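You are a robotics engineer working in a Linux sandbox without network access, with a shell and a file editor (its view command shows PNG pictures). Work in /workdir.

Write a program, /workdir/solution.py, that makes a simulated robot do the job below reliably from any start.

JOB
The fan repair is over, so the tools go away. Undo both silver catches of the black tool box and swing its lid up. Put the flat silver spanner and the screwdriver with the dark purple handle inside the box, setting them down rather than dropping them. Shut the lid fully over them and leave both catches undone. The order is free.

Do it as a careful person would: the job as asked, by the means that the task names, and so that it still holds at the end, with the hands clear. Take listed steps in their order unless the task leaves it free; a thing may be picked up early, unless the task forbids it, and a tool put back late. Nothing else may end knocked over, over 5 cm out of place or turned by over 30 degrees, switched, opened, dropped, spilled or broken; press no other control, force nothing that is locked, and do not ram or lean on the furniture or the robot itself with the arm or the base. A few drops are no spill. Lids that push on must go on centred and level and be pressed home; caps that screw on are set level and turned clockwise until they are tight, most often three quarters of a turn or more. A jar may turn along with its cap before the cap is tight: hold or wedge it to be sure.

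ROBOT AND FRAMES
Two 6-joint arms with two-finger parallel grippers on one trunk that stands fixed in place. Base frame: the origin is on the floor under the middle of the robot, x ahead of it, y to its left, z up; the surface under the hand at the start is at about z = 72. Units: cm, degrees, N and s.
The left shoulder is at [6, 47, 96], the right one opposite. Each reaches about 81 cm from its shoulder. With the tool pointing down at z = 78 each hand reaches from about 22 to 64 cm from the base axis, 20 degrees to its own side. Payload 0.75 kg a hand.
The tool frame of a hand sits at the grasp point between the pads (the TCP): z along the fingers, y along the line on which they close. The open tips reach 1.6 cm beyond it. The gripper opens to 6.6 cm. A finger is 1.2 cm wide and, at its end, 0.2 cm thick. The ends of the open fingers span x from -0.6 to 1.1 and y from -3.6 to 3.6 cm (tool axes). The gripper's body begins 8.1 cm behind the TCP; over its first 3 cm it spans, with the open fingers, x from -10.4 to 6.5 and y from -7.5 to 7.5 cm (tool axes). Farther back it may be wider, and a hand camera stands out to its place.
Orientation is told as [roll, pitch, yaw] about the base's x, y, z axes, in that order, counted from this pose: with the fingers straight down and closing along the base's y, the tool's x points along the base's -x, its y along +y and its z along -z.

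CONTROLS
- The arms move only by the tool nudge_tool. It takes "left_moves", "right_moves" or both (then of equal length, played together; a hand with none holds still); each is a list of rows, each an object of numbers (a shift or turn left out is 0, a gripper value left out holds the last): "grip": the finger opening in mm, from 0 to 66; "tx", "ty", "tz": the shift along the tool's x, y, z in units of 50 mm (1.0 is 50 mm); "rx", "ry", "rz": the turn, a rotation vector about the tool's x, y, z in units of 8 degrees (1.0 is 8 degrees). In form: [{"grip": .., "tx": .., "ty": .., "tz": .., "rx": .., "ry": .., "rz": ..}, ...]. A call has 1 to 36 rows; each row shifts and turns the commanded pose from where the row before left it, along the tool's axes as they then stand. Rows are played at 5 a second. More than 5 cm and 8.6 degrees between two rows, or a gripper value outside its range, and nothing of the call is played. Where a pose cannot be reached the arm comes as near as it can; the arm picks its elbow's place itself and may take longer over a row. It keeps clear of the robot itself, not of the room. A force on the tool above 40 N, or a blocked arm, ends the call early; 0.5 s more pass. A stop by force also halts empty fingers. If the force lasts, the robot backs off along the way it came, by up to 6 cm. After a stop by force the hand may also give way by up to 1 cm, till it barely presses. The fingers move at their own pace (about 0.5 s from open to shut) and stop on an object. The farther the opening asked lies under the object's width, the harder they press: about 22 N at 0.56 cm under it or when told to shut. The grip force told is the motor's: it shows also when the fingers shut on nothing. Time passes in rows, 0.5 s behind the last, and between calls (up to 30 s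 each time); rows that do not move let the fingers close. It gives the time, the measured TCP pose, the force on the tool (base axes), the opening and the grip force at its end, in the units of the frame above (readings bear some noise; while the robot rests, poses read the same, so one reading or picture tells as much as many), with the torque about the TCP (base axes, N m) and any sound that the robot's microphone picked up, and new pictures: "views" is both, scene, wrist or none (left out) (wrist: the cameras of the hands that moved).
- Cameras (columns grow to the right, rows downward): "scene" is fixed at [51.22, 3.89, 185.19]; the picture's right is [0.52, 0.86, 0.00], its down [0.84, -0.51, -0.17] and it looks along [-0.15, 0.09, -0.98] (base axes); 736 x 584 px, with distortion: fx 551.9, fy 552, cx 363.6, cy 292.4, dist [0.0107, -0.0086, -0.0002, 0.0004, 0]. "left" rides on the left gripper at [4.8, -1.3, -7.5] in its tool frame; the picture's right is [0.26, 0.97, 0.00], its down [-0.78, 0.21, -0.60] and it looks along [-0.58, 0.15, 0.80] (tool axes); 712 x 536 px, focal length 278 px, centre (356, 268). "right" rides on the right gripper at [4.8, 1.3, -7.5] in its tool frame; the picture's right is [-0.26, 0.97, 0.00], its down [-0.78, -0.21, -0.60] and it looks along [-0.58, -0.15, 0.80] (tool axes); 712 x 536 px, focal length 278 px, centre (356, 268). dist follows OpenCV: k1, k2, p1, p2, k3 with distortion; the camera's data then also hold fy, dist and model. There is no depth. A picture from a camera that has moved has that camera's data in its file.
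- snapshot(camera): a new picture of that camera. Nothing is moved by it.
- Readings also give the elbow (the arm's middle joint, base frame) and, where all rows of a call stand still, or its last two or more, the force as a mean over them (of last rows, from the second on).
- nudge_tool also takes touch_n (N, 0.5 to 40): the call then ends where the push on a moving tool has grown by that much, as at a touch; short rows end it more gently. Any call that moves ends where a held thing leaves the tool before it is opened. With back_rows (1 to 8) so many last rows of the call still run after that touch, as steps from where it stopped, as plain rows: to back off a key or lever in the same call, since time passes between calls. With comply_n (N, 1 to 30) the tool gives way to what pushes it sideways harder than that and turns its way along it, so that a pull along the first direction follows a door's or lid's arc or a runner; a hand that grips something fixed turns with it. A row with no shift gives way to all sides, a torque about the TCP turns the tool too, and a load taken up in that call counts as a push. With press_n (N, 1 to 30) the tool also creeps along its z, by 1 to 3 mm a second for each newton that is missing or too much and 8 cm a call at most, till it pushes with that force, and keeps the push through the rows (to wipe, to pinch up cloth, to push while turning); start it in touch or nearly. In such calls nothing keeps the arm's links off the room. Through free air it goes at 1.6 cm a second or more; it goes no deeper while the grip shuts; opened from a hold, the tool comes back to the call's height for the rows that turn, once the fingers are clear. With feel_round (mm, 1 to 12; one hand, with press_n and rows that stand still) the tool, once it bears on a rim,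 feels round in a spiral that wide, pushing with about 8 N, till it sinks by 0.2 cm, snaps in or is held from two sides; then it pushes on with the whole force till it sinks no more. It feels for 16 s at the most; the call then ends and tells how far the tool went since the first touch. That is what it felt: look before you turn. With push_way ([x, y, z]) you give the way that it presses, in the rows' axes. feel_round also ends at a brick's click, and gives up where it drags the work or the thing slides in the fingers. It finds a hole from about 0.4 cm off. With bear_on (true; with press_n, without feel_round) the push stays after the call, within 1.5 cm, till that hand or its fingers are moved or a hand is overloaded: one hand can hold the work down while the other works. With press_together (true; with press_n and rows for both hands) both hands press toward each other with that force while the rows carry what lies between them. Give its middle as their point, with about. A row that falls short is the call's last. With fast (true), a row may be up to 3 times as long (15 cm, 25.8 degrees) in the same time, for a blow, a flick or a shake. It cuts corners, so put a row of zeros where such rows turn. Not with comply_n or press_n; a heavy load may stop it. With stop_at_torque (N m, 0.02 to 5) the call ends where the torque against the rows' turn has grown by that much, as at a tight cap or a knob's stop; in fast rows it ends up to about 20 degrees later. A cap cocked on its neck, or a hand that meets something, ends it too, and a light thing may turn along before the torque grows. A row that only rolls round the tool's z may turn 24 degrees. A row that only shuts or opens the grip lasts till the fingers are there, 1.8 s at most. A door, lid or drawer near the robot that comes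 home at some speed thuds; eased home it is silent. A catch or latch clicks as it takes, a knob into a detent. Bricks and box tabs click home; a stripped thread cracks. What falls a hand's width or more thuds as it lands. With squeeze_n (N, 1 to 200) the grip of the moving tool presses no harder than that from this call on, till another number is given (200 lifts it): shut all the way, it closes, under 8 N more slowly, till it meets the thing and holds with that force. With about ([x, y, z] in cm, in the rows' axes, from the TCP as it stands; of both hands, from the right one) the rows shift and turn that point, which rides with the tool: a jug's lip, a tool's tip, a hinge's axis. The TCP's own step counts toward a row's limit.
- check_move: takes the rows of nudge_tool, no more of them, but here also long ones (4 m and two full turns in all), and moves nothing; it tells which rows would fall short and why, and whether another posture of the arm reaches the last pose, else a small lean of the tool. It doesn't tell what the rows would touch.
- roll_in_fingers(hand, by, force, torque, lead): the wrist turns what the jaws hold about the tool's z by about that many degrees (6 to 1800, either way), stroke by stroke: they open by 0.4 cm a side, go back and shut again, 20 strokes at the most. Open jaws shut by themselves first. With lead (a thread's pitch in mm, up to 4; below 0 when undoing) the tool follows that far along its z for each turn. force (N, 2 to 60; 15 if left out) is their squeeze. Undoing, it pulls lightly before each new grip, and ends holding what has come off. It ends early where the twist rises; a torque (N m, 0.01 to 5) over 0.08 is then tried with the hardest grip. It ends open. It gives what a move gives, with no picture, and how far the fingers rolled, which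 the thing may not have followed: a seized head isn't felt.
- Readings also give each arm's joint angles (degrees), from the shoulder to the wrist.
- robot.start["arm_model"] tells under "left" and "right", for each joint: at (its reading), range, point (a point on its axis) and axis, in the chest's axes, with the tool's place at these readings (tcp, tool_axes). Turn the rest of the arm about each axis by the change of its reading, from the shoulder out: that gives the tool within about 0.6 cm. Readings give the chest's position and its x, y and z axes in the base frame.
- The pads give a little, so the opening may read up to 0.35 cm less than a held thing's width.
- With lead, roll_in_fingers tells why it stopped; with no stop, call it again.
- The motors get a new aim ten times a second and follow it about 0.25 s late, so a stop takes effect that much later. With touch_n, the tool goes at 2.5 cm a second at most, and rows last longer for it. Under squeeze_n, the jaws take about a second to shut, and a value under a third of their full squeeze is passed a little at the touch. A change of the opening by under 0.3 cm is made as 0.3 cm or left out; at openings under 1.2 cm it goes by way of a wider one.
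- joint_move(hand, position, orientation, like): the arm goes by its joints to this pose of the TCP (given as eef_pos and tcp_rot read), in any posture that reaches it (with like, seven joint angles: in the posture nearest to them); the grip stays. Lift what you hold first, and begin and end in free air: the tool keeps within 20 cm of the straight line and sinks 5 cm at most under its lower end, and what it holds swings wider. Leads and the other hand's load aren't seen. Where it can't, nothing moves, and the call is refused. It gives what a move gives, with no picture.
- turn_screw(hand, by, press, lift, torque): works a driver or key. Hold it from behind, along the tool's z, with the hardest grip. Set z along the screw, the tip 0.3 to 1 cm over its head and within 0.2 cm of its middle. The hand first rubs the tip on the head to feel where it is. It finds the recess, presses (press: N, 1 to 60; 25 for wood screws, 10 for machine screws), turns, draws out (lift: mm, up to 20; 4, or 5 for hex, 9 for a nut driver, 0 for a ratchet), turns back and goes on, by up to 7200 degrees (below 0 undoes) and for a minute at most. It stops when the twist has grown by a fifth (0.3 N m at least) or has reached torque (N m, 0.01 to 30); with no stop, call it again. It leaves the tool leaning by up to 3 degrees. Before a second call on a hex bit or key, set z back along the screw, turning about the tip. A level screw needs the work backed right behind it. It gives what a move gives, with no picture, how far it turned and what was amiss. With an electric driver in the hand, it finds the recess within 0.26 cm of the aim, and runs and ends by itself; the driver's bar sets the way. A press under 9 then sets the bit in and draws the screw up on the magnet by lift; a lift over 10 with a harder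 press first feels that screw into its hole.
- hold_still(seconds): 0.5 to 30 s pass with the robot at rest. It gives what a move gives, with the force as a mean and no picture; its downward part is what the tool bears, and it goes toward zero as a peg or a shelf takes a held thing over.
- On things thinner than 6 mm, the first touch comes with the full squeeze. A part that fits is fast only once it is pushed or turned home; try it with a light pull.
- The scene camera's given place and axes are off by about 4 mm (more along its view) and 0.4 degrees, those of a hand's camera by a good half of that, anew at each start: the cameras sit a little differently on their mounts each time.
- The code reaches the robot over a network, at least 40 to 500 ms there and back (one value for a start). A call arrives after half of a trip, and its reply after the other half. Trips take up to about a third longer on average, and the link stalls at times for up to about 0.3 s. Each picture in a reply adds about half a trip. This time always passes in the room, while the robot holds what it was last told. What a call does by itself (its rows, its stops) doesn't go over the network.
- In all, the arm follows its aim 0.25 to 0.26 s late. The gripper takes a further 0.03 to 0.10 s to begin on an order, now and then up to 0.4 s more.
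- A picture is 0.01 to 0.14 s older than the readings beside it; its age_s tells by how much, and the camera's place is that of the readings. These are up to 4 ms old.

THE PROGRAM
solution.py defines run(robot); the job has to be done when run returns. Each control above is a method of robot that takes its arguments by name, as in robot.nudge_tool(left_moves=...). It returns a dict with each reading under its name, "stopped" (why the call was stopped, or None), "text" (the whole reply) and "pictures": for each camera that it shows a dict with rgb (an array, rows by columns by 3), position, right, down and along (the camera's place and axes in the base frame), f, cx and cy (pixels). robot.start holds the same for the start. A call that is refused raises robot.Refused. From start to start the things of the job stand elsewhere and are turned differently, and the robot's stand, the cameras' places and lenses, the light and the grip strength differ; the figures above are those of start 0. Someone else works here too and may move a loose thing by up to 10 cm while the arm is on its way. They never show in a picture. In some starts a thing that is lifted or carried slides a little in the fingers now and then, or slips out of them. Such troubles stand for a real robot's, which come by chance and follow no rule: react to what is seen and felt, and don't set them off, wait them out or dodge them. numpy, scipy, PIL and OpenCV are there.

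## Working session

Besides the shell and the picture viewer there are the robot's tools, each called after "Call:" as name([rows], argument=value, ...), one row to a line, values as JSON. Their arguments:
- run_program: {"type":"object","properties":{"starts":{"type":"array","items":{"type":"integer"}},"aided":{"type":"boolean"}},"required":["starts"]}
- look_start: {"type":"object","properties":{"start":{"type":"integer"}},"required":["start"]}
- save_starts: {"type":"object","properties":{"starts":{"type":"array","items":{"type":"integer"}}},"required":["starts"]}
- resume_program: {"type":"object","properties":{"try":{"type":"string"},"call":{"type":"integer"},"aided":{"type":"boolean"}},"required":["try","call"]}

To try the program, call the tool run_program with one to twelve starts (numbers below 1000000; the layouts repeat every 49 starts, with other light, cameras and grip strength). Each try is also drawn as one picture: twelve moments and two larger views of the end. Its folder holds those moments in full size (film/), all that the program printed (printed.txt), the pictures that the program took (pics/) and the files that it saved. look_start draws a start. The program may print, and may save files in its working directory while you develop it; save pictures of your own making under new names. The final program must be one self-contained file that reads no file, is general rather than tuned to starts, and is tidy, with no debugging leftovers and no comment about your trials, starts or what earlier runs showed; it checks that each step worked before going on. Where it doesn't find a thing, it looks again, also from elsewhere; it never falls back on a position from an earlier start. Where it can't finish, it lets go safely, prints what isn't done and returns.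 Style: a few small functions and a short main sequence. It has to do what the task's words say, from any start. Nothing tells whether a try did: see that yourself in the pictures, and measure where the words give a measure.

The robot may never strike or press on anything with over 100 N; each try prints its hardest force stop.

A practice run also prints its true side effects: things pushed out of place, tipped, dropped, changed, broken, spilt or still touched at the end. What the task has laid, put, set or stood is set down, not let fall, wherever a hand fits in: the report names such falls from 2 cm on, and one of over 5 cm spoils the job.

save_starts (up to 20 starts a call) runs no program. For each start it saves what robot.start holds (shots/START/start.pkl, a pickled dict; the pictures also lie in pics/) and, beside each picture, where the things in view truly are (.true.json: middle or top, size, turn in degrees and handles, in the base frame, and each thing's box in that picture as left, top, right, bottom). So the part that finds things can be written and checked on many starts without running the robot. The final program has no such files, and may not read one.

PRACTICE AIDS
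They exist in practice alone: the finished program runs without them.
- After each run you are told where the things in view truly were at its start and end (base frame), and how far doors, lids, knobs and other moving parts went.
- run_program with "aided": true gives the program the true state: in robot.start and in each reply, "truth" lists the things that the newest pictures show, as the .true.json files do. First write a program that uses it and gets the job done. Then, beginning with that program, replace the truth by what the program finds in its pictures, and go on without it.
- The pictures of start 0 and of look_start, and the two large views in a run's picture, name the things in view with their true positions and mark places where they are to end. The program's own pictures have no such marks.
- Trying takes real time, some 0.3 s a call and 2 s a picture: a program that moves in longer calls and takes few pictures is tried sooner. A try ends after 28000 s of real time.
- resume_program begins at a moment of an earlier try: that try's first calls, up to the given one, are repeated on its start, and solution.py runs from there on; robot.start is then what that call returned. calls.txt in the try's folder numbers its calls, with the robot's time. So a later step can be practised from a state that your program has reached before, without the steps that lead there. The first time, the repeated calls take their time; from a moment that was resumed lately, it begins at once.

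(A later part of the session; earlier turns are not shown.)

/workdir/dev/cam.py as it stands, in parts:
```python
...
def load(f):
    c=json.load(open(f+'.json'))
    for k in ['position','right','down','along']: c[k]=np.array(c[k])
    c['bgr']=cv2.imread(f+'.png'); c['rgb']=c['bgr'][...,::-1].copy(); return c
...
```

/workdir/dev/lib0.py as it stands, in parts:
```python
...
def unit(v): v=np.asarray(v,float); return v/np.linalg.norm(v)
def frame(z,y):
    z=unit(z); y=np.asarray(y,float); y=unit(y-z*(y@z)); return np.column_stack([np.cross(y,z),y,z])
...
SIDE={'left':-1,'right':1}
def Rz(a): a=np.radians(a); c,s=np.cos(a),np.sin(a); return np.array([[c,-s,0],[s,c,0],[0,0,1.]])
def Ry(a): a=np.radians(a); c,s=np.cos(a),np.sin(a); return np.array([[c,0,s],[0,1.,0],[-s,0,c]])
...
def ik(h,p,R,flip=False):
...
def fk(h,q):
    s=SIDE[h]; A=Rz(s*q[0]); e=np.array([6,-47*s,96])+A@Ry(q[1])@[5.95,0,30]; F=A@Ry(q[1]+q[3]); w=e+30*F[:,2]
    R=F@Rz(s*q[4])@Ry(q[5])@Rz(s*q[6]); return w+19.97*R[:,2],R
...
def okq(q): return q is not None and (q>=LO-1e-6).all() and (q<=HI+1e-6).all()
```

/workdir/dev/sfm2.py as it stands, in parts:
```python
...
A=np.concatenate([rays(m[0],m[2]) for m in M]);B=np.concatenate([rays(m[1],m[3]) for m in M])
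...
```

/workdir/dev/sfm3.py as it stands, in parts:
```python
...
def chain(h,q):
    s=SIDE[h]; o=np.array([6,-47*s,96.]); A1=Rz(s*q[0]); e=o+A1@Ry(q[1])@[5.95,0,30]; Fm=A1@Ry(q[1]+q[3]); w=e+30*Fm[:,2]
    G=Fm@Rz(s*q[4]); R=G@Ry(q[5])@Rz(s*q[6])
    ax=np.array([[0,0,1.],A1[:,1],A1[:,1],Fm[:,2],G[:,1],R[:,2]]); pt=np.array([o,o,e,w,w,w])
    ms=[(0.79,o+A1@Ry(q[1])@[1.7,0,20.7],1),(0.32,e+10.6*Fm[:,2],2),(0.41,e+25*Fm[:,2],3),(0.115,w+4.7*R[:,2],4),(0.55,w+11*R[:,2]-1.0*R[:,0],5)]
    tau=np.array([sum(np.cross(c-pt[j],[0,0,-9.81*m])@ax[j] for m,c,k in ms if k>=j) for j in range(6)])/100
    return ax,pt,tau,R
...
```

```bash
cd /workdir; ls runs/009_start4 runs/009_start4/pics runs/008_start4/pics; cat runs/009_start4/printed.txt | head -60; cat dev/e7.py; cat dev/e4.py
```

```text
runs/008_start4/pics:
058_scene.json
058_scene.png
065_right.json
065_right.png
075_right.json
075_right.png
076_right.json
076_right.png
082_right.json
082_right.png
089_right.json
089_right.png
093_right.json
093_right.png
098_right.json
098_right.png

runs/009_start4:
calls.txt
film
film.png
pics
printed.txt
solution.py

runs/009_start4/pics:
077_right.json
077_right.png
085_right.json
085_right.png
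085_scene.json
085_scene.png
090_left.json
090_left.png
090_scene.json
090_scene.png
108_left.json
108_left.png
108_right.json
108_right.png
108_scene.json
108_scene.png
[62.6 -4.6 84.4] [0. 1. 0.] [-1.  0.  0.]
 right want [ 35.17 -18.05 105.51] at [ 34.96 -18.07 104.73] F [1.4, 1.7, -8.6] gap 0.0 {'left ': 100.0, 'right': 99.9, 'lid': -0.0} [51.9, -4.6, 78.1] [] 65.7
[[ 0.2   0.87  0.45]
 [ 0.35 -0.49  0.8 ]
 [ 0.92  0.   -0.4 ]] [array([  8.79,  24.49,   0.  , 124.63, 111.29,  50.69,  31.44]), array([  7.3 ,  19.21,   0.  , 106.19,  89.34,  47.34,  62.76]), array([ 5.5 , 41.35,  0.  , 65.85, 73.23, 51.78, 86.13])]
jgo right want [ 48.6 -29.6  96.7] at [ 48.2  -29.31  97.34] F [-9.3, 1.7, 2.5] gap 0.0 {'left ': 100.0, 'right': 99.9, 'lid': -0.0} [51.9, -4.6, 78.1] [] 68.9
 right want [ 48.6 -27.6  86.7] at [ 48.57 -27.53  86.46] F [3.5, 0.3, 3.7] gap 0.0 {'left ': 100.0, 'right': 99.9, 'lid': -0.0} [51.9, -4.6, 78.1] [] 72.5
[[ 0.2  -0.87  0.45]
 [-0.35 -0.49 -0.8 ]
 [ 0.92 -0.   -0.4 ]] [array([ 23.49,  27.25,   0.  , 118.7 , 124.58,  42.26,  30.19]), array([ 19.82,  22.57,   0.  , 100.62,  94.35,  36.94,  65.53]), array([15.16, 45.2 ,  0.  , 58.69, 70.34, 43.96, 94.28])]
jgo left want [48.6 20.4 96.7] at [48.34 20.46 96.81] F [-11.1, 5.3, 1.3] gap 0.0 {'left ': 100.0, 'right': 99.9, 'lid': -0.0} [51.9, -4.6, 78.1] [] 76.0
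 left want [48.6 18.4 86.7] at [48.68 18.31 86.66] F [3.0, -0.5, 5.9] gap 0.0 {'left ': 100.0, 'right': 99.9, 'lid': -0.0} [51.9, -4.6, 78.1] [] 78.8
2 right want [ 48.6 -26.6  86.7] at [ 48.03 -26.51  86.1 ] F [3.0, -1.4, -9.8] gap 0.0 {'left ': 100.0, 'right': 99.9, 'lid': -0.0} [51.9, -4.6, 78.1] [] 79.8
2 left want [48.6 17.4 86.7] at [48.34 17.52 86.57] F [-9.5, 5.4, 3.7] gap 0.0 {'left ': 100.0, 'right': 99.9, 'lid': -0.0} [51.9, -4.6, 78.1] [] 79.8
1.5 right want [ 48.6 -26.1  86.7] at [ 48.23 -26.42  86.05] F [-1.7, -6.3, -8.7] gap 0.0 {'left ': 100.0, 'right': 99.9, 'lid': -0.0} [51.9, -4.6, 78.1] [] 80.6
1.5 left want [48.6 16.9 86.7] at [48.39 17.03 86.69] F [-10.4, 6.2, 5.2] gap 0.0 {'left ': 100.0, 'right': 99.9, 'lid': -0.0} [51.9, -4.6, 78.1] [] 80.6
1 right want [ 48.6 -25.6  86.7] at [ 48.37 -26.21  86.09] F [-2.2, -8.4, -7.1] gap 0.0 {'left ': 100.0, 'right': 99.9, 'lid': -0.0} [51.9, -4.4, 78.1] [] 81.4
1 left want [48.6 16.4 86.7] at [48.43 16.56 86.79] F [-11.8, 6.0, 6.4] gap 0.0 {'left ': 100.0, 'right': 99.9, 'lid': -0.0} [51.9, -4.4, 78.1] [] 81.4
0.5 right want [ 48.6 -25.1  86.7] at [ 48.31 -25.59  86.18] F [-2.3, -6.4, -6.3] gap 0.0 {'left ': 100.0, 'right': 99.9, 'lid': -0.0} [51.9, -3.9, 78.1] [] 82.2
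0.5 left want [48.6 15.9 86.7] at [48.5  16.06 86.86] F [-11.4, 7.0, 5.5] gap 0.0 {'left ': 100.0, 'right': 99.9, 'lid': -0.0} [51.9, -3.9, 78.1] [] 82.2
0 right want [ 48.6 -24.6  86.7] at [ 48.57 -25.63  86.21] F [-2.5, -11.5, -6.5] gap 0.0 {'left ': 100.0, 'right': 99.9, 'lid': -0.0} [51.9, -3.9, 78.1] [] 83.0
0 left want [48.6 15.4 86.7] at [48.8  16.08 86.74] F [-10.8, 9.6, 4.8] gap 0.0 {'left ': 100.0, 'right': 99.9, 'lid': -0.0} [51.9, -3.9, 78.1] [] 83.0
-0.5 right want [ 48.6 -24.1  86.7] at [ 48.89 -25.63  86.22] F [-3.4, -16.2, -4.6] gap 0.0 {'left ': 100.0, 'right': 100.0, 'lid': -0.0} [51.9, -3.9, 78.1] [] 83.8
-0.5 left want [48.6 14.9 86.7] at [49.17 16.05 86.69] F [-10.6, 14.6, 5.8] gap 0.0 {'left ': 100.0, 'right': 100.0, 'lid': -0.0} [51.9, -3.9, 78.1] [] 83.8
-1 right want [ 48.6 -23.6  86.7] at [ 49.19 -25.63  86.28] F [-3.4, -19.6, -4.8] gap 0.0 {'left ': 100.0, 'right': 100.0, 'lid': -0.0} [51.9, -3.9, 78.1] [] 84.6
-1 left want [48.6 14.4 86.7] at [49.49 16.07 86.61] F [-11.7, 19.2, 6.9] gap 0.0 {'left ': 100.0, 'right': 100.0, 'lid': -0.0} [51.9, -3.9, 78.1] [] 84.6
-1.5 right want [ 48.6 -23.1  86.7] at [ 49.51 -25.65  86.34] F [-4.6, -23.6, -3.1] gap 0.0 {'left ': 100.0, 'right': 100.0, 'lid': -0.0} [51.9, -3.9, 78.1] [] 85.4
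-1.5 left want [48.6 13.9 86.7] at [49.85 16.04 86.64] F [-11.2, 22.1, 6.6] gap 0.0 {'left ': 100.0, 'right': 100.0, 'lid': -0.0} [51.9, -3.9, 78.1] [] 85.4
5 right want [ 48.85 -23.1   87.91] at [ 49.71 -25.54  87.11] F [-2.4, -22.7, -8.0] gap 0.0 {'left ': 100.0, 'right': 100.0, 'lid': -0.0} [51.9, -3.9, 78.1] [] 86.2
5 left want [48.85 13.9  87.91] at [49.88 16.1  86.33] F [-5.4, 18.0, -5.0] gap 0.0 {'left ': 100.0, 'right': 100.0, 'lid': -0.0} [51.9, -3.9, 78.1] [] 86.2
10 right want [ 49.21 -23.1   89.1 ] at [ 50.01 -25.37  88.37] F [-1.8, -20.5, -8.4] gap 0.0 {'left ': 100.0, 'right': 100.0, 'lid': -0.0} [51.9, -3.9, 78.1] [] 87.0
10 left want [49.21 13.9  89.1 ] at [50.11 16.01 87.04] F [-4.2, 17.8, -8.0] gap 0.0 {'left ': 100.0, 'right': 100.0, 'lid': -0.0} [51.9, -3.9, 78.1] [] 87.0
15 right want [ 49.67 -23.1   90.25] at [ 50.3  -25.2   89.46] F [-2.3, -19.4, -7.2] gap 0.0 {'left ': 100.0, 'right': 100.0, 'lid': -0.0} [51.9, -3.9, 78.1] [] 87.8
15 left want [49.67 13.9  90.25] at [50.54 15.87 88.12] F [-2.8, 15.5, -7.4] gap 0.0 {'left ': 100.0, 'right': 100.0, 'lid': -0.0} [51.9, -3.9, 78.1] [] 87.8
20 right want [ 50.23 -23.1   91.35] at [ 50.59 -25.12  90.21] F [-1.0, -17.5, -10.3] gap 0.0 {'left ': 100.0, 'right': 100.0, 'lid': -0.0} [51.9, -3.9, 78.1] [] 88.6
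20 left want [50.23 13.9  91.35] at [51.15 15.72 89.22] F [-2.6, 14.2, -8.9] gap 0.0 {'left ': 100.0, 'right': 100.0, 'lid': -0.0} [51.9, -3.9, 78.1] [] 88.6
25 right want [ 50.88 -23.1   92.4 ] at [ 51.07 -25.04  90.53] F [-1.3, -16.2, -13.4] gap 0.0 {'left ': 100.0, 'right': 100.0, 'lid': 1.2} [51.9, -3.9, 78.2] [] 89.4
25 left want [50.88 13.9  92.4 ] at [51.61 15.75 89.54] F [-2.4, 12.9, -11.7] gap 0.0 {'left ': 100.0, 'right': 100.0, 'lid': 1.2} [51.9, -3.9, 78.2] [] 89.4
30 right want [ 51.63 -23.1   93.39] at [ 51.88 -25.    91.39] F [-0.8, -17.1, -13.7] gap 0.0 {'left ': 100.0, 'right': 100.0, 'lid': 5.3} [51.9, -3.8, 78.1] [] 90.2
30 left want [51.63 13.9  93.39] at [52.25 15.76 90.28] F [-1.6, 13.6, -11.4] gap 0.0 {'left ': 100.0, 'right': 100.0, 'lid': 5.3} [51.9, -3.8, 78.1] [] 90.2
35 right want [ 52.45 -23.1   94.31] at [ 52.83 -25.02  92.44] F [-0.7, -16.5, -12.4] gap 0.0 {'left ': 100.0, 'right': 100.0, 'lid': 10.6} [51.9, -3.8, 78.1] [] 91.0
35 left want [52.45 13.9  94.31] at [53.15 15.75 91.21] F [-2.5, 13.6, -10.4] gap 0.0 {'left ': 100.0, 'right': 100.0, 'lid': 10.6} [51.9, -3.8, 78.1] [] 91.0
40 right want [ 53.35 -23.1   95.16] at [ 53.77 -25.02  93.62] F [-1.0, -14.8, -9.8] gap 0.0 {'left ': 100.0, 'right': 100.0, 'lid': 16.8} [51.9, -3.8, 78.1] [] 91.8
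40 left want [53.35 13.9  95.16] at [54.06 15.75 92.19] F [-6.6, 13.6, -9.5] gap 0.0 {'left ': 100.0, 'right': 100.0, 'lid': 16.8} [51.9, -3.8, 78.1] [] 91.8
rel right want None at [ 53.31 -26.23  94.42] F [14.7, 2.8, -5.7] gap 0.0 {'left ': 100.0, 'right': 100.0, 'lid': -0.0} [51.9, -3.8, 78.1] ['heard: thud'] 92.8
wait right want None at [ 53.27 -26.33  94.41] F [12.8, 2.8, -6.2] gap 0.0 {'left ': 100.0, 'right': 100.0, 'lid': -0.0} [51.9, -3.8, 78.1] [] 93.9
wait right want None at [ 53.25 -26.34  94.41] F [12.0, 3.0, -6.8] gap 0.0 {'left ': 100.0, 'right': 100.0, 'lid': -0.0} [51.9, -3.8, 78.1] [] 95.0
wait right want None at [ 53.24 -26.35  94.43] F [12.0, 3.2, -6.0] gap 0.0 {'left ': 100.0, 'right': 100.0, 'lid': -0.0} [51.9, -3.8, 78.1] [] 96.0
def both(robot,st,A,L,pa,pl,**k):
    ra=[];rl=[]
    for (p1,R1),(p2,R2) in zip(pa,pl):
        ra+=rows_to(A.cp,A.cR,p1,R1,n=1); rl+=rows_to(L.cp,L.cR,p2,R2,n=1); A.cp,A.cR,L.cp,L.cR=p1,R1,p2,R2
    r=st['r']=robot.nudge_tool(left_moves=rl,right_moves=ra,**k)
    if r['stopped']:
        print('STOP',r['stopped']); A.cp,A.cR=A.pose(); L.cp,L.cR=L.pose()
def run(robot):
    st={'r':robot.start}; A=Arm(robot,'right',st); L=Arm(robot,'left',st)
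    t=truth(robot.start); piv=np.array(t['tool box lid']['pivot']); u=unit(t['tool box lid']['axis']); n=np.cross([0,0,1.],u); up=np.array([0,0,1.])
    print(piv,u,n)
    A.go(A.at()+[0,0,14],A.cR)
    def spot(ang,sg,out): return piv+Rot.from_rotvec(u*np.radians(ang)).apply(14*n+2.3*up)+sg*(20+out)*u
    Rs={}
    for a,sg in ((A,-1),(L,1)):
        R=frame([.45,-sg*.8,-.4],np.cross([.45,-sg*.8,-.4],up)); Rs[sg]=R
        print(R,[ik(a.h,spot(g,sg,0)-R@TIP,R) for g in (0,50,105)])
        a.jgo(spot(0,sg,5)+10*up,R,grip=0)
        a.go(spot(0,sg,3),R,fix=2,views='both')
    for out in (2,1.5,1,.5,0,-.5,-1,-1.5):
        both(robot,st,A,L,[(spot(0,-1,out)-Rs[-1]@TIP,Rs[-1])],[(spot(0,1,out)-Rs[1]@TIP,Rs[1])])
        A.show(str(out),spot(0,-1,out));L.show(str(out),spot(0,1,out))
    for g in range(5,41,5):
        both(robot,st,A,L,[(spot(g,-1,out)-Rs[-1]@TIP,Rs[-1])],[(spot(g,1,out)-Rs[1]@TIP,Rs[1])],views='both' if g==40 else 'none')
        A.show(str(g),spot(g,-1,out));L.show(str(g),spot(g,1,out))
    out=2
    both(robot,st,A,L,[(spot(g,-1,out)-Rs[-1]@TIP,Rs[-1])],[(spot(g,1,out)-Rs[1]@TIP,Rs[1])]); A.show('rel')
    for i in range(3): st['r']=robot.hold_still(seconds=.5); A.show('wait')
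def run(robot):
    st={'r':robot.start}; A=Arm(robot,'right',st); L=Arm(robot,'left',st)
    n=np.array([-1.,0,0]); up=np.array([0,0,1.])
    for a,u,y,lean,tilt in ((A,np.array([0,-1.,0]),-16.2,25,50),(L,np.array([0,1.,0]),6.2,25,50)):
        R=tilted(n,u,lean,tilt); piv=np.array([40.2,y,82.3])
        print(R, ik(a.h,piv+[0,0,4],R))
        pt=np.array([-0.35,0,1.6])
        a.go(piv+4*n+14*up+5*u,R,pt,grip=0)
        a.go(piv+2.5*n+6.5*up+2*u,R,pt,fix=3,views='wrist')
        a.go(piv+0.2*n+5.5*up+.5*u,R,pt,fix=3,views='wrist')
        a.go(piv+0.2*n+4.2*up+.3*u,R,pt,fix=2,views='wrist')
        off=a.cp+a.cR@pt-(piv+0.2*n+4.2*up+.3*u)
        for ang in range(10,111,10):
            t=np.radians(ang); x=piv+.3*u+(0.2*np.cos(t)+4.0*np.sin(t))*n+(4.0*np.cos(t)-.2*np.sin(t))*up
            a.go(x+off,R,pt,tag=str(ang),views='wrist' if ang in(20,60,110) else None)
        a.go(piv+7*n+8*up+2*u,R,pt,views='wrist')
        a.go(piv+10*n+25*up+25*u,R,pt,views='scene')
```

```bash
cd /workdir; cat > dev/lag.py <<'EOF'
import sys; sys.path.insert(0,'/workdir/dev')
sys.argv=['x','runs/010_start4']
from sfm3 import chain,pickle,np,SIDE,ix
import cv2
W=300;im=np.full((4*W,6*W,3),255,np.uint8);row=0
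for run in ['runs/010_start4','runs/010_start13']:
    log=pickle.load(open(run+'/sfm.pkl','rb'))[0]
    for h in SIDE:
        L=[l for l in log if l['h']==h]; s=SIDE[h]; sg=np.array([s,1,1,s,1,s])
        q=np.array([l['q'] for l in L])[:,ix]*sg; c=np.array([l['cmd'] for l in L])[:,ix]*sg
        tau=np.array([chain(h,l['q'])[2] for l in L]); d=np.diff(c,axis=0); lag=(c-q)[1:]; tau=tau[1:]
        print(run,h)
        for j in range(6):
            m=abs(d[:,j])>3; A=np.c_[np.ones(m.sum()),np.sign(d[m,j]),tau[m,j],abs(tau[m,j])*np.sign(d[m,j])]
            if j in(0,5): A=A[:,:2]
            x=np.linalg.lstsq(A,lag[m,j],rcond=None)[0]; print('  ',j,x,'res',(lag[m,j]-A@x).std().round(2),'tau',tau[:,j].min().round(2),tau[:,j].max().round(2))
            cv2.line(im,(j*W,row*W+W//2),(j*W+W,row*W+W//2),(200,200,200));cv2.rectangle(im,(j*W,row*W),(j*W+W,row*W+W),0)
            for dd,ll in zip(d[:,j],lag[:,j]): cv2.circle(im,(int(j*W+W/2+np.clip(dd,-29,29)*5),int(row*W+W/2-ll*60)),2,(0,0,255),-1)
        row+=1
cv2.imwrite('v/a.png',im)
EOF
python dev/lag.py
```

```text
{'position': array([ 31.54, -13.66, 119.99]), 'right': array([ 0.5 ,  0.86, -0.04]), 'down': array([ 0.43, -0.21,  0.88]), 'along': array([ 0.75, -0.46, -0.47]), 'f': 278.1, 'cx': 356.0, 'cy': 268.0, 'age_s': 0.104} {'position': array([ 44.36,   0.15, 176.96]), 'right': array([-0.63,  0.77,  0.  ]), 'down': array([ 0.77,  0.63, -0.11]), 'along': array([-0.09, -0.07, -0.99]), 'f': 778.2, 'cx': 363.6, 'cy': 292.4, 'fy': 778.4, 'dist': array([ 0.01, -0.01, -0.  ,  0.  ,  0.  ]), 'model': 'radial', 'age_s': 0.12}
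runs/010_start4 left
   0 [-0.17  0.1 ] res 0.25 tau 0.0 0.0
   1 [-0.39  0.52 -0.2   0.1 ] res 0.3 tau 3.55 7.87
   2 [ 0.63 -0.13 -0.44  0.23] res 0.49 tau 1.15 3.27
   3 [ 0.71  0.14 -0.31  0.07] res 0.18 tau 0.19 0.58
   4 [-0.07  0.18  0.24  0.28] res 0.21 tau -0.58 0.04
   5 [-0.63  0.15] res 0.26 tau -0.05 0.04
runs/010_start4 right
   0 [0.56 0.08] res 0.49 tau 0.0 0.0
   1 [ 0.42  0.52 -0.18  0.1 ] res 0.18 tau -0.11 6.41
   2 [-0.59  2.08  0.12 -0.5 ] res 0.3 tau 3.2 3.89
   3 [-0.91 -0.1  -0.19  0.97] res 0.56 tau -0.57 0.06
   4 [-0.34  0.17 -0.32  0.19] res 0.28 tau -0.07 0.46
   5 [0.58 0.11] res 0.55 tau -0.04 0.05
runs/010_start13 left
   0 [-0.32  0.01] res 0.33 tau 0.0 0.0
   1 [ 0.34  0.56 -0.17  0.07] res 0.22 tau 0.94 4.71
   2 [ 0.55  0.33 -0.29  0.  ] res 0.12 tau 1.48 3.87
   3 [ 1.23 -0.02 -1.14  0.19] res 0.57 tau -0.13 0.57
   4 [-0.31  0.23  0.69 -0.15] res 0.31 tau -0.6 0.6
   5 [-0.85  0.3 ] res 0.63 tau -0.05 0.04
runs/010_start13 right
   0 [0.37 0.04] res 0.31 tau 0.0 0.0
   1 [ 0.04  0.33 -0.07  0.1 ] res 0.16 tau 0.36 7.32
   2 [-0.61  0.44  0.15 -0.03] res 0.24 tau 2.13 3.73
   3 [-0.55  0.22 -0.03 -0.03] res 0.28 tau -0.59 0.52
   4 [-0.45  0.37  0.89 -0.7 ] res 0.33 tau -0.41 0.52
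   5 [0.4  0.09] res 0.33 tau -0.05 0.03
```

View /workdir/v/a.png

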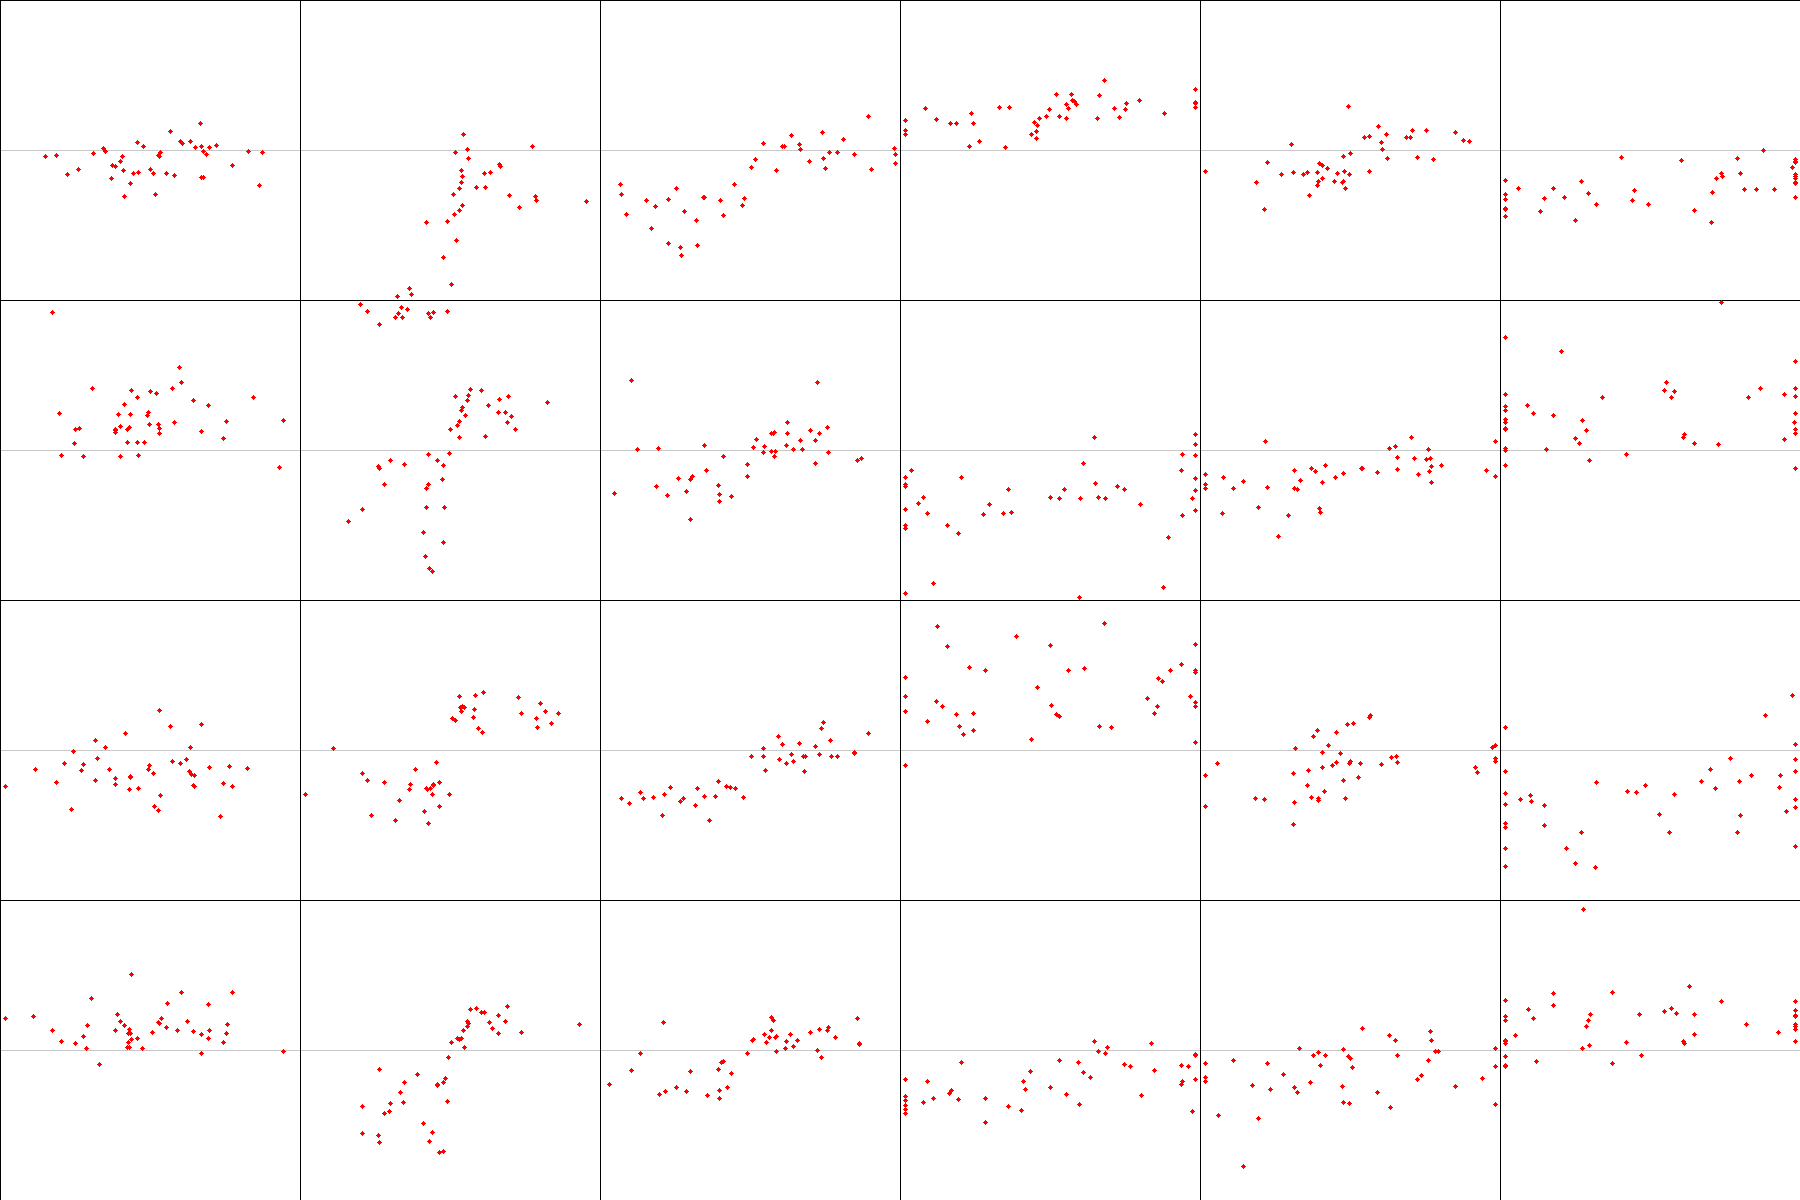

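```bash
cd /workdir; cat > dev/chk.py <<'EOF'
import sys; sys.path.insert(0,'/workdir/dev')
from cam import *
for run in ['runs/010_start4','runs/010_start13']:
    log=pickle.load(open(run+'/sfm.pkl','rb'))[0]
    for h in SIDE:
        L=[l for l in log if l['h']==h]; E=[];C=[];Q=[]
        for l in L:
            p,R=fk(h,np.array(l['q'])); E.append(np.r_[l['pose'][0]-p,np.degrees(Rot.from_matrix(l['pose'][1]@R.T).as_rotvec())])
            c=l['pic'];p,R=l['pose']; C.append(np.r_[R.T@(c['position']-p),R.T@c['along'],R.T@c['right']])
            Q.append(ik(h,p,R)-l['q'])
        E=np.array(E);C=np.array(C);Q=np.array(Q)
        np.set_printoptions(precision=3)
        print(run,h,'\n',E.mean(0),E.std(0),'\n',C.mean(0),C.std(0),'\n',Q.mean(0),Q.std(0))
print(L[0]['pic'],L[0]['pose'],L[0]['q'])
for s in (0,1,2,3,12,38):
    d=pickle.load(open(f'shots/{s}/start.pkl','rb'))
    print(s,d['left_eef_pos'],d['left_tcp_rot'],d['left_joint angles'],d['right_eef_pos'],d['right_tcp_rot'],d['right_joint angles'])
print(d['arm_model']); print(d['text'])
EOF
python dev/chk.py
```

```text
runs/010_start4 left 
 [ 0.003 -0.004  0.003 -0.045  0.006  0.037] [0.024 0.021 0.027 0.055 0.058 0.061] 
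 [ 4.78  -1.203 -7.525 -0.577  0.153  0.802  0.256  0.967  0.   ] [0.063 0.033 0.028 0.    0.001 0.    0.    0.    0.001] 
 [-0.006  0.004  0.     0.004  0.041 -0.001  0.044] [0.035 0.048 0.    0.078 0.043 0.061 0.05 ]
runs/010_start4 right 
 [ 0.007  0.002 -0.009  0.023  0.017 -0.038] [0.022 0.02  0.032 0.049 0.068 0.052] 
 [ 4.76   1.246 -7.398 -0.577 -0.152  0.802 -0.255  0.967  0.   ] [0.057 0.041 0.025 0.001 0.001 0.    0.001 0.    0.001] 
 [-0.001  0.013  0.     0.008  0.019 -0.023  0.03 ] [0.046 0.041 0.    0.049 0.075 0.073 0.081]
runs/010_start13 left 
 [ 0.012 -0.003  0.    -0.028  0.019  0.039] [0.021 0.018 0.028 0.048 0.061 0.055] 
 [ 4.791 -1.293 -7.425 -0.577  0.152  0.803  0.255  0.967  0.   ] [0.089 0.074 0.04  0.001 0.001 0.    0.001 0.    0.001] 
 [-0.006  0.019  0.    -0.006  0.06  -0.031 -0.007] [0.052 0.038 0.    0.049 0.112 0.068 0.121]
runs/010_start13 right 
 [ 0.004  0.01   0.004  0.033 -0.013 -0.032] [0.02  0.022 0.024 0.058 0.057 0.05 ] 
 [ 4.854  1.332 -7.439 -0.577 -0.154  0.802 -0.257  0.966  0.   ] [0.072 0.105 0.063 0.001 0.001 0.    0.001 0.    0.001] 
 [ 0.012 -0.003  0.     0.01   0.012 -0.037  0.039] [0.035 0.049 0.    0.062 0.071 0.06  0.061]
{'position': array([ 32.72, -11.03, 119.53]), 'right': array([ 0.528,  0.848, -0.033]), 'down': array([ 0.422, -0.229,  0.877]), 'along': array([ 0.737, -0.477, -0.479]), 'f': 278.1, 'cx': 356.0, 'cy': 268.0, 'age_s': 0.038} (array([ 39.21, -15.2 , 114.9 ]), array([[-0.888,  0.31 ,  0.339],
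       [ 0.235,  0.94 , -0.246],
       [-0.396, -0.139, -0.908]])) [54.2, 24.5, 0.0, 41.4, -26.8, 111.8, 60.2]
0 [30.06, 46.96, 115.83] [0.0, 0.3, 0.1] [0.1, -19.3, 0.0, 90.8, 0.0, 108.8, 0.2] [25.33, -14.15, 115.68] [-0.6, 0.3, 0.1] [59.5, 8.7, 0.0, 60.1, 0.0, 112.0, 59.4]
1 [25.91, 13.21, 115.68] [0.6, 0.3, -0.1] [59.5, 11.3, 0.0, 56.4, 0.0, 113.0, 59.4] [26.62, -11.5, 115.71] [-0.5, 0.2, -0.1] [59.9, 16.0, 0.0, 49.4, -0.1, 115.1, 59.9]
2 [26.38, 12.08, 115.69] [0.5, 0.2, 0.0] [59.7, 14.2, 0.0, 52.0, 0.0, 114.3, 59.7] [30.8, -17.53, 115.74] [-0.4, 0.3, 0.1] [49.9, 9.6, 0.0, 58.6, 0.0, 112.4, 49.8]
3 [26.87, 10.98, 115.64] [0.6, 0.4, -0.1] [59.9, 17.7, 0.0, 47.0, 0.1, 116.1, 59.8] [25.61, -13.62, 115.72] [-0.5, 0.3, 0.1] [59.5, 10.1, 0.0, 58.0, 0.1, 112.6, 59.5]
12 [27.69, 8.8, 115.63] [0.6, 0.3, 0.0] [60.4, 25.3, 0.0, 34.7, 0.0, 120.8, 60.3] [25.0, -65.99, 114.79] [1.0, 1.1, -0.1] [-44.9, -13.9, 0.0, 88.0, -0.1, 107.4, -44.8]
38 [25.4, 14.1, 118.29] [0.6, 0.3, 0.0] [59.5, 11.8, 0.0, 50.2, 0.0, 118.7, 59.4] [27.68, -8.75, 115.66] [-0.6, 0.4, 0.0] [60.4, 25.6, 0.0, 34.1, 0.1, 121.1, 60.4]
{'left': {'at': [59.51, 11.75, 0.0, 50.24, -0.02, 118.66, 59.43], 'range': [[-175.0, 175.0], [-104.0, 70.0], [0.0, 0.0], [2.0, 178.0], [-175.0, 175.0], [-105.0, 126.0], [-175.0, 175.0]], 'point': [[6.0, 47.0, -4.81], [6.0, 47.0, 0.0], [6.0, 47.0, 0.0], [12.06, 36.71, 28.16], [21.02, 21.5, 37.55], [25.5, 13.89, 42.25], [25.44, 13.99, 31.77]], 'axis': [[0.0, 0.0, -1.0], [0.8617, 0.5074, 0.0], [0.0, 0.0, 0.0], [0.8617, 0.5074, 0.0], [-0.448, 0.7608, -0.4696], [0.8616, 0.5076, 0.0003], [0.0055, -0.0099, 0.9999]], 'slides': [False, False, False, False, False, False, False], 'tcp': [25.4, 14.09, 22.27], 'tool_axes': [[-1.0, 0.0004, 0.0047], [0.0005, 1.0, 0.0099], [-0.0047, 0.0099, -0.9999]]},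 'right': {'at': [60.44, 25.63, 0.0, 34.06, 0.06, 121.08, 60.41], 'range': [[-175.0, 175.0], [-104.0, 70.0], [0.0, 0.0], [2.0, 178.0], [-175.0, 175.0], [-105.0, 126.0], [-175.0, 175.0]], 'point': [[6.0, -47.0, -4.8], [6.0, -47.0, 0.0], [6.0, -47.0, 0.0], [15.05, -31.04, 24.47], [23.57, -16.02, 34.57], [27.83, -8.51, 39.61], [27.75, -8.63, 29.14]], 'axis': [[0.0, 0.0, 1.0], [-0.8698, 0.4933, 0.0], [0.0, 0.0, 0.0], [-0.8698, 0.4933, 0.0], [0.4259, 0.7509, 0.5047], [-0.8701, 0.4928, 0.001], [-0.0075, -0.0112, -0.9999]], 'slides': [False, False, False, False, False, False, False], 'tcp': [27.69, -8.74, 19.64], 'tool_axes': [[-1.0, -0.0003, 0.0067], [-0.0004, 0.9999, -0.0112], [-0.0067, -0.0112, -0.9999]]}}
t: 0.0
left_eef_pos: [25.4, 14.1, 118.29]
left_tcp_rot: [0.6, 0.3, 0.0]
left_force: [1.0, -0.2, 1.2]
left_torque: [-0.01, -0.02, 0.03]
left_finger_gap: 6.61
left_grip_force: 0.1
left_joint angles: [59.5, 11.8, 0.0, 50.2, 0.0, 118.7, 59.4]
left_elbow: [12.1, 36.71, 124.19]
right_eef_pos: [27.68, -8.75, 115.66]
right_tcp_rot: [-0.6, 0.4, 0.0]
right_force: [0.2, 0.3, 1.3]
right_torque: [-0.03, 0.03, 0.0]
right_finger_gap: 6.61
right_grip_force: 0.1
right_joint angles: [60.4, 25.6, 0.0, 34.1, 0.1, 121.1, 60.4]
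right_elbow: [15.1, -31.0, 120.51]
chest position: [0.0, -0.01, 96.0]
chest axes: [[1.0, 0.0, 0.0], [0.0, 1.0, 0.0], [0.0, 0.0, 1.0]]
```

```bash
cd /workdir; cat > dev/sfm4.py <<'EOF'
import sys; sys.path.insert(0,'/workdir/dev')
from cam import *
from scipy.optimize._numdiff import approx_derivative
np.set_printoptions(precision=2,suppress=True,linewidth=200)
run=sys.argv[1]
log,F,M=pickle.load(open(run+'/sfm.pkl','rb'))
ix=[0,1,3,4,5,6]
def chain(h,q):
    s=SIDE[h]; o=np.array([6,-47*s,96.]); A1=Rz(s*q[0]); e=o+A1@Ry(q[1])@[5.95,0,30]; Fm=A1@Ry(q[1]+q[3]); w=e+30*Fm[:,2]
    G=Fm@Rz(s*q[4]); R=G@Ry(q[5])@Rz(s*q[6])
    ax=np.array([[0,0,1.],A1[:,1],A1[:,1],Fm[:,2],G[:,1],R[:,2]]); pt=np.array([o,o,e,w,w,w])
    ms=[(0.79,o+A1@Ry(q[1])@[1.7,0,20.7],1),(0.32,e+10.6*Fm[:,2],2),(0.41,e+25*Fm[:,2],3),(0.115,w+4.7*R[:,2],4),(0.55,w+11*R[:,2]-1.0*R[:,0],5)]
    tau=np.array([sum(np.cross(c-pt[j],[0,0,-9.81*m])@ax[j] for m,c,k in ms if k>=j) for j in range(6)])/100
    return tau
def mount(h):
    s=SIDE[h]; r=unit([-.256*s,.967,0]); a=unit([-.577,-.153*s,.802]); r=unit(r-a*(r@a)); return np.array([4.8,1.3*s,-7.5]),np.column_stack([r,np.cross(a,r),a])
for l in log[:-1]: l['qq']=ik(l['h'],*l['pose']); l['tau']=chain(l['h'],l['qq'])
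SIG=np.r_[[1,.6,.6,4,1.5,2],[.25]*3,[.25]*3,[.05,.1,.2,.2],[.3]*12,[.1]*4]
def tool(h,q,tau,y):
    q=q.copy(); a=np.radians(q[ix]); q[ix]+=y[:6]+y[16:22]*np.sin(a)+y[22:28]*np.cos(a); q[[1,3,4,5]]+=y[12:16]*tau[1:5]*[1,1,SIDE[h],1]
    s=SIDE[h]; A=Rz(s*q[0]); e=np.array([6,-47*s,96])+A@Ry(q[1])@[5.95+y[28],0,30+y[29]]; Fm=A@Ry(q[1]+q[3]); w=e+(30+y[30])*Fm[:,2]
    R=Fm@Rz(s*q[4])@Ry(q[5])@Rz(s*q[6]); return w+19.97*R[:,2],R
def camera(l,y):
    p,R=tool(l['h'],l['qq'],l['tau'],y); t,Rm=mount(l['h']); return p+R@(t+y[6:9]),R@Rot.from_rotvec(np.radians(y[9:12])).as_matrix()@Rm
def rays(i,idx):
    uv=F[i][0][idx]; c=log[i]['pic']; xy=(uv+OFF-[c['cx'],c['cy']])/c['f']; r=np.c_[xy,np.ones(len(xy))]; return r/np.linalg.norm(r,axis=1)[:,None]
OFF=.5
def fit(h,ids,n=12,y0=None,sig=.4):
    MM=[m for m in M if m[0] in ids and m[1] in ids]; k={i:j for j,i in enumerate(ids)}
    I=np.concatenate([np.full(len(m[2]),k[m[0]]) for m in MM]);J=np.concatenate([np.full(len(m[2]),k[m[1]]) for m in MM])
    A=np.concatenate([rays(m[0],m[2]) for m in MM]);B=np.concatenate([rays(m[1],m[3]) for m in MM])
    S=SIG*(np.arange(len(SIG))<n); full=lambda y:np.r_[y,np.zeros(len(SIG)-n)]*S
    def f(y):
        C=[camera(log[i],full(y)) for i in ids]; P=np.array([c[0] for c in C]);Rs=np.array([c[1] for c in C])
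        a=np.einsum('nij,nj->ni',Rs[I],A);b=np.einsum('nij,nj->ni',Rs[J],B);t=P[I]-P[J];t/=np.linalg.norm(t,axis=1)[:,None]
        ta=np.cross(t,a);tb=np.cross(t,b)
        return np.r_[(ta*b).sum(1)/np.sqrt((ta**2).sum(1)+(tb**2).sum(1))*278/sig,y]
    y=np.zeros(n); m=len(I)
    for sc in (12,4,1.5,.6,.4,.4):
        r=f(y); w=np.ones(len(r)); w[:m]=1/np.sqrt(1+(r[:m]*sig/sc)**2)
        Jm=w[:,None]*approx_derivative(f,y,method='2-point',abs_step=1e-4); y=y-np.linalg.solve(Jm.T@Jm,Jm.T@(w*r))
    return full(y),np.median(abs(f(y)[:m]))*sig,m
def testposes(h):
    s=SIDE[h];out=[]
    for x in (32,42,52):
        for yy in (-5,15):
            for z,d in ((74,[0,0,-1]),(86,[.4,.7*s,-.6]),(100,[.85,.5*s,0])):
                for roll in (0,90):
                    R=frame(d,[0,1,0.1])@Rz(roll); q=ik(h,np.array([x,-s*yy,z]),R)
                    if okq(q): out.append(q)
    return out
def diff(h,y1,y2):
    T=testposes(h); P=[np.array([(lambda p,R:p+1.6*R[:,2])(*tool(h,q,chain(h,q),y)) for q in T]) for y in (y1,y2)]
    o=np.array([6,-47*SIDE[h],96]); a,b=P[0]-o,P[1]-o
    g=np.degrees(np.angle(((b[:,0]+1j*b[:,1])*np.conj(a[:,0]+1j*a[:,1])).sum())); d=a@Rz(g).T-b
    return np.r_[np.sqrt((d**2).mean(0)),np.linalg.norm(d,axis=1).max()]
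if __name__=='__main__':
  rng=np.random.default_rng(0)
  for h in SIDE:
    ids=[i for i,l in enumerate(log) if l['h']==h]
    for OFF in (0,.5,1): print('off',OFF,fit(h,ids,12)[1:])
    OFF=.5
    Y={}
    for n in (12,16,28,31):
        Y[n],e,m=fit(h,ids,n); print(h,n,e.round(3),m,Y[n][:n],'d',diff(h,Y[n],Y[12]))
    print('uncal',diff(h,Y[12]*0,Y[12]))
    for t in range(6):
        sub=sorted(rng.choice(ids,14,replace=False).tolist()); y,e,m=fit(h,sub,12); print('   sub',m,e.round(2),y[:12],diff(h,y,Y[12]))
EOF
python dev/sfm4.py runs/010_start4; python dev/sfm4.py runs/010_start13
```

```text
off 0 (np.float64(0.2536530125308087), 10957)
off 0.5 (np.float64(0.24807595586770925), 10957)
off 1 (np.float64(0.2531289225893285), 10957)
left 12 0.248 10957 [ 0.    0.15  0.29 -0.35 -1.19 -3.04  0.24 -0.02  0.16 -0.02  0.31  0.04] d [0. 0. 0. 0.]
left 16 0.247 10957 [ 0.    0.11  0.33 -0.33 -1.2  -3.04  0.24 -0.02  0.12 -0.02  0.32  0.04  0.   -0.01 -0.05 -0.1 ] d [0.   0.01 0.04 0.05]
left 28 0.245 10957 [ 0.   -0.34  0.44 -0.38 -1.37 -3.04  0.22 -0.04  0.17 -0.04  0.33  0.05  0.03 -0.02 -0.12 -0.09  0.25 -0.04 -0.15 -0.03  0.18  0.   -0.25  0.44  0.05  0.07  0.01  0.  ] d [0.08 0.07 0.06 0.2 ]
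left 31 0.245 10957 [-0.   -0.28  0.37 -0.38 -1.35 -3.04  0.22 -0.04  0.17 -0.04  0.33  0.05  0.03 -0.02 -0.11 -0.09  0.25 -0.04 -0.15 -0.02  0.17  0.   -0.25  0.43  0.04  0.08  0.01  0.   -0.04 -0.01  0.  ] d [0.08 0.07 0.06 0.19]
uncal [0.2  0.24 0.53 0.8 ]
   sub 630 0.29 [ 0.   -0.17  0.49 -0.37 -1.09 -3.01  0.22 -0.04  0.1  -0.03  0.32  0.05] [0.04 0.06 0.21 0.28]
   sub 874 0.25 [ 0.    0.15  0.26 -0.33 -1.14 -3.08  0.22 -0.04  0.19 -0.05  0.32  0.05] [0.01 0.01 0.03 0.05]
   sub 1078 0.2 [ 0.    0.24  0.16 -0.37 -1.22 -2.91  0.31 -0.01  0.16 -0.    0.29  0.04] [0.04 0.05 0.01 0.08]
   sub 1385 0.24 [-0.    0.16  0.31 -0.38 -1.12 -3.1   0.23  0.03  0.18 -0.01  0.29  0.04] [0.02 0.02 0.02 0.05]
   sub 1312 0.23 [ 0.    0.14  0.31 -0.34 -1.19 -3.12  0.3  -0.02  0.15 -0.02  0.28  0.04] [0.01 0.01 0.   0.01]
   sub 663 0.27 [ 0.   -0.14  0.51 -0.35 -1.18 -3.07  0.23 -0.05  0.16 -0.08  0.31  0.05] [0.05 0.06 0.16 0.21]
off 0 (np.float64(0.3275929450934676), 8587)
off 0.5 (np.float64(0.3226128491869414), 8587)
off 1 (np.float64(0.32315329823396227), 8587)
right 12 0.323 8587 [-0.    0.97 -1.1  -5.02 -1.43  0.6   0.04  0.16  0.38  0.2   0.13 -0.  ] d [0. 0. 0. 0.]
right 16 0.299 8587 [ 0.    0.31  0.11 -5.03 -1.49  0.61  0.04  0.17  0.3   0.21  0.13 -0.    0.03 -0.19 -0.    0.23] d [0.2  0.22 0.08 0.49]
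right 28 0.283 8587 [ 0.   -0.15 -0.02 -4.97 -1.41  0.6   0.06  0.15  0.22  0.19  0.13 -0.   -0.   -0.12 -0.01  0.23  0.2   0.32 -0.02 -0.06  0.08 -0.01 -0.06  0.47 -0.16 -0.09 -0.12  0.01] d [0.22 0.26 0.18 0.58]
right 31 0.284 8587 [-0.   -0.14 -0.02 -4.96 -1.41  0.6   0.06  0.15  0.21  0.19  0.13 -0.   -0.   -0.12 -0.01  0.23  0.19  0.31 -0.02 -0.06  0.08 -0.01 -0.06  0.46 -0.15 -0.1  -0.12  0.01 -0.01 -0.02  0.01] d [0.23 0.27 0.18 0.59]
uncal [1.08 1.07 0.52 2.15]
   sub 570 0.33 [-0.    1.51 -1.86 -5.14 -1.28  0.75  0.15 -0.06  0.11  0.13 -0.01  0.02] [0.2  0.22 0.1  0.44]
   sub 725 0.29 [-0.    0.87 -1.18 -4.97 -1.35  0.56  0.08  0.23  0.39  0.37  0.11 -0.01] [0.04 0.05 0.16 0.21]
   sub 978 0.35 [-0.    0.57 -0.83 -4.94 -1.43  0.66  0.07  0.17  0.43  0.21  0.11 -0.  ] [0.05 0.08 0.23 0.3 ]
   sub 999 0.26 [ 0.    0.93 -1.17 -4.88 -1.44  0.52  0.12  0.15  0.35  0.23  0.11 -0.  ] [0.04 0.05 0.08 0.13]
   sub 456 0.34 [ 0.    0.93 -1.06 -4.95 -1.43  0.59  0.16  0.25  0.52  0.22  0.1  -0.01] [0.01 0.02 0.02 0.04]
   sub 407 0.33 [ 0.    0.34 -0.52 -4.87 -1.44  0.52 -0.02  0.11  0.1   0.2   0.19 -0.  ] [0.13 0.17 0.26 0.37]
off 0 (np.float64(0.322789560349041), 12952)
off 0.5 (np.float64(0.318478288407871), 12952)
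off 1 (np.float64(0.3271506561245261), 12952)
left 12 0.318 12952 [ 0.    0.36 -0.01  5.58 -0.59  2.38  0.37  0.04 -0.58 -0.13 -0.16 -0.05] d [0. 0. 0. 0.]
left 16 0.314 12952 [ 0.    0.09  0.17  5.58 -0.58  2.38  0.35  0.05 -0.62 -0.13 -0.15 -0.05  0.03  0.    0.01  0.01] d [0.06 0.06 0.06 0.15]
left 28 0.305 12952 [ 0.   -0.11 -0.01  5.53 -0.58  2.38  0.37  0.05 -0.54 -0.11 -0.14 -0.05  0.16 -0.03  0.07  0.04  0.03 -0.68 -0.15  0.05  0.   -0.01  0.1  -0.04 -0.16  0.03 -0.02  0.02] d [0.05 0.06 0.11 0.21]
left 31 0.306 12952 [ 0.   -0.12  0.01  5.53 -0.58  2.39  0.37  0.05 -0.55 -0.1  -0.14 -0.05  0.13  0.02  0.07  0.05  0.02 -0.47 -0.13  0.04  0.02 -0.01  0.13 -0.07 -0.11  0.02 -0.03  0.03 -0.02 -0.07  0.1 ] d [0.02 0.03 0.16 0.25]
uncal [0.86 1.03 0.9  2.06]
   sub 799 0.35 [ 0.    0.61 -0.13  5.55 -0.6   2.43  0.4   0.06 -0.64 -0.08 -0.18 -0.05] [0.02 0.04 0.17 0.22]
   sub 1238 0.24 [ 0.    0.4  -0.06  5.59 -0.61  2.37  0.33 -0.01 -0.54 -0.18 -0.1  -0.04] [0.01 0.01 0.02 0.03]
   sub 1090 0.43 [-0.    0.04  0.22  5.57 -0.48  2.34  0.31  0.17 -0.66 -0.03 -0.15 -0.06] [0.06 0.07 0.19 0.25]
   sub 1138 0.33 [-0.    0.72 -0.21  5.55 -0.6   2.33  0.36  0.03 -0.54 -0.14 -0.14 -0.05] [0.04 0.06 0.22 0.29]
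   sub 1107 0.3 [ 0.    0.28  0.1   5.62 -0.59  2.45  0.35  0.02 -0.53 -0.17 -0.15 -0.05] [0.03 0.04 0.02 0.06]
   sub 1157 0.28 [ 0.    0.65 -0.16  5.61 -0.51  2.38  0.38  0.02 -0.61 -0.17 -0.19 -0.05] [0.04 0.04 0.18 0.25]
off 0 (np.float64(0.23567788042713347), 4696)
off 0.5 (np.float64(0.23718600705136825), 4696)
off 1 (np.float64(0.24753339766189975), 4696)
right 12 0.237 4696 [-0.    0.27 -0.29 -3.19  0.8  -0.16 -0.12 -0.03  0.08  0.14  0.   -0.  ] d [0. 0. 0. 0.]
right 16 0.232 4696 [-0.    0.17 -0.26 -3.18  0.82 -0.17 -0.1  -0.04  0.02  0.13  0.01 -0.    0.    0.   -0.1  -0.12] d [0.01 0.02 0.06 0.08]
right 28 0.23 4696 [-0.    0.34 -0.37 -3.19  0.7  -0.17 -0.1  -0.05  0.04  0.13  0.01 -0.   -0.02 -0.01 -0.04 -0.11 -0.05  0.23  0.09  0.06  0.14  0.02 -0.2  -0.09 -0.14  0.03  0.06 -0.02] d [0.03 0.02 0.04 0.09]
right 31 0.23 4696 [-0.    0.29 -0.32 -3.19  0.71 -0.17 -0.1  -0.05  0.04  0.13  0.01 -0.   -0.02 -0.01 -0.05 -0.11 -0.05  0.23  0.1   0.06  0.14  0.02 -0.2  -0.09 -0.15  0.03  0.06 -0.02  0.03  0.   -0.01] d [0.03 0.02 0.05 0.09]
uncal [0.45 0.64 0.44 1.2 ]
   sub 522 0.21 [-0.    0.29 -0.33 -3.2   0.79 -0.11 -0.14 -0.06  0.21  0.12  0.01  0.  ] [0.01 0.01 0.   0.02]
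   sub 485 0.23 [-0.    0.06 -0.12 -3.14  0.74 -0.07 -0.11 -0.03  0.09  0.17 -0.02 -0.  ] [0.03 0.05 0.09 0.14]
   sub 469 0.26 [ 0.    0.15  0.06 -3.06  0.71 -0.17 -0.1  -0.02  0.13  0.18 -0.01 -0.  ] [0.11 0.12 0.12 0.26]
   sub 433 0.19 [ 0.    0.38 -0.42 -3.2   0.87 -0.24 -0.01 -0.08  0.16  0.1  -0.03  0.  ] [0.03 0.04 0.03 0.08]
   sub 533 0.19 [ 0.    0.57 -0.39 -3.23  0.72 -0.18 -0.05  0.03  0.08  0.2  -0.03 -0.01] [0.01 0.05 0.24 0.31]
   sub 421 0.23 [-0.    0.44 -0.24 -3.18  0.77 -0.24 -0.04 -0.19 -0.01  0.04 -0.02  0.01] [0.04 0.05 0.2  0.26]
```

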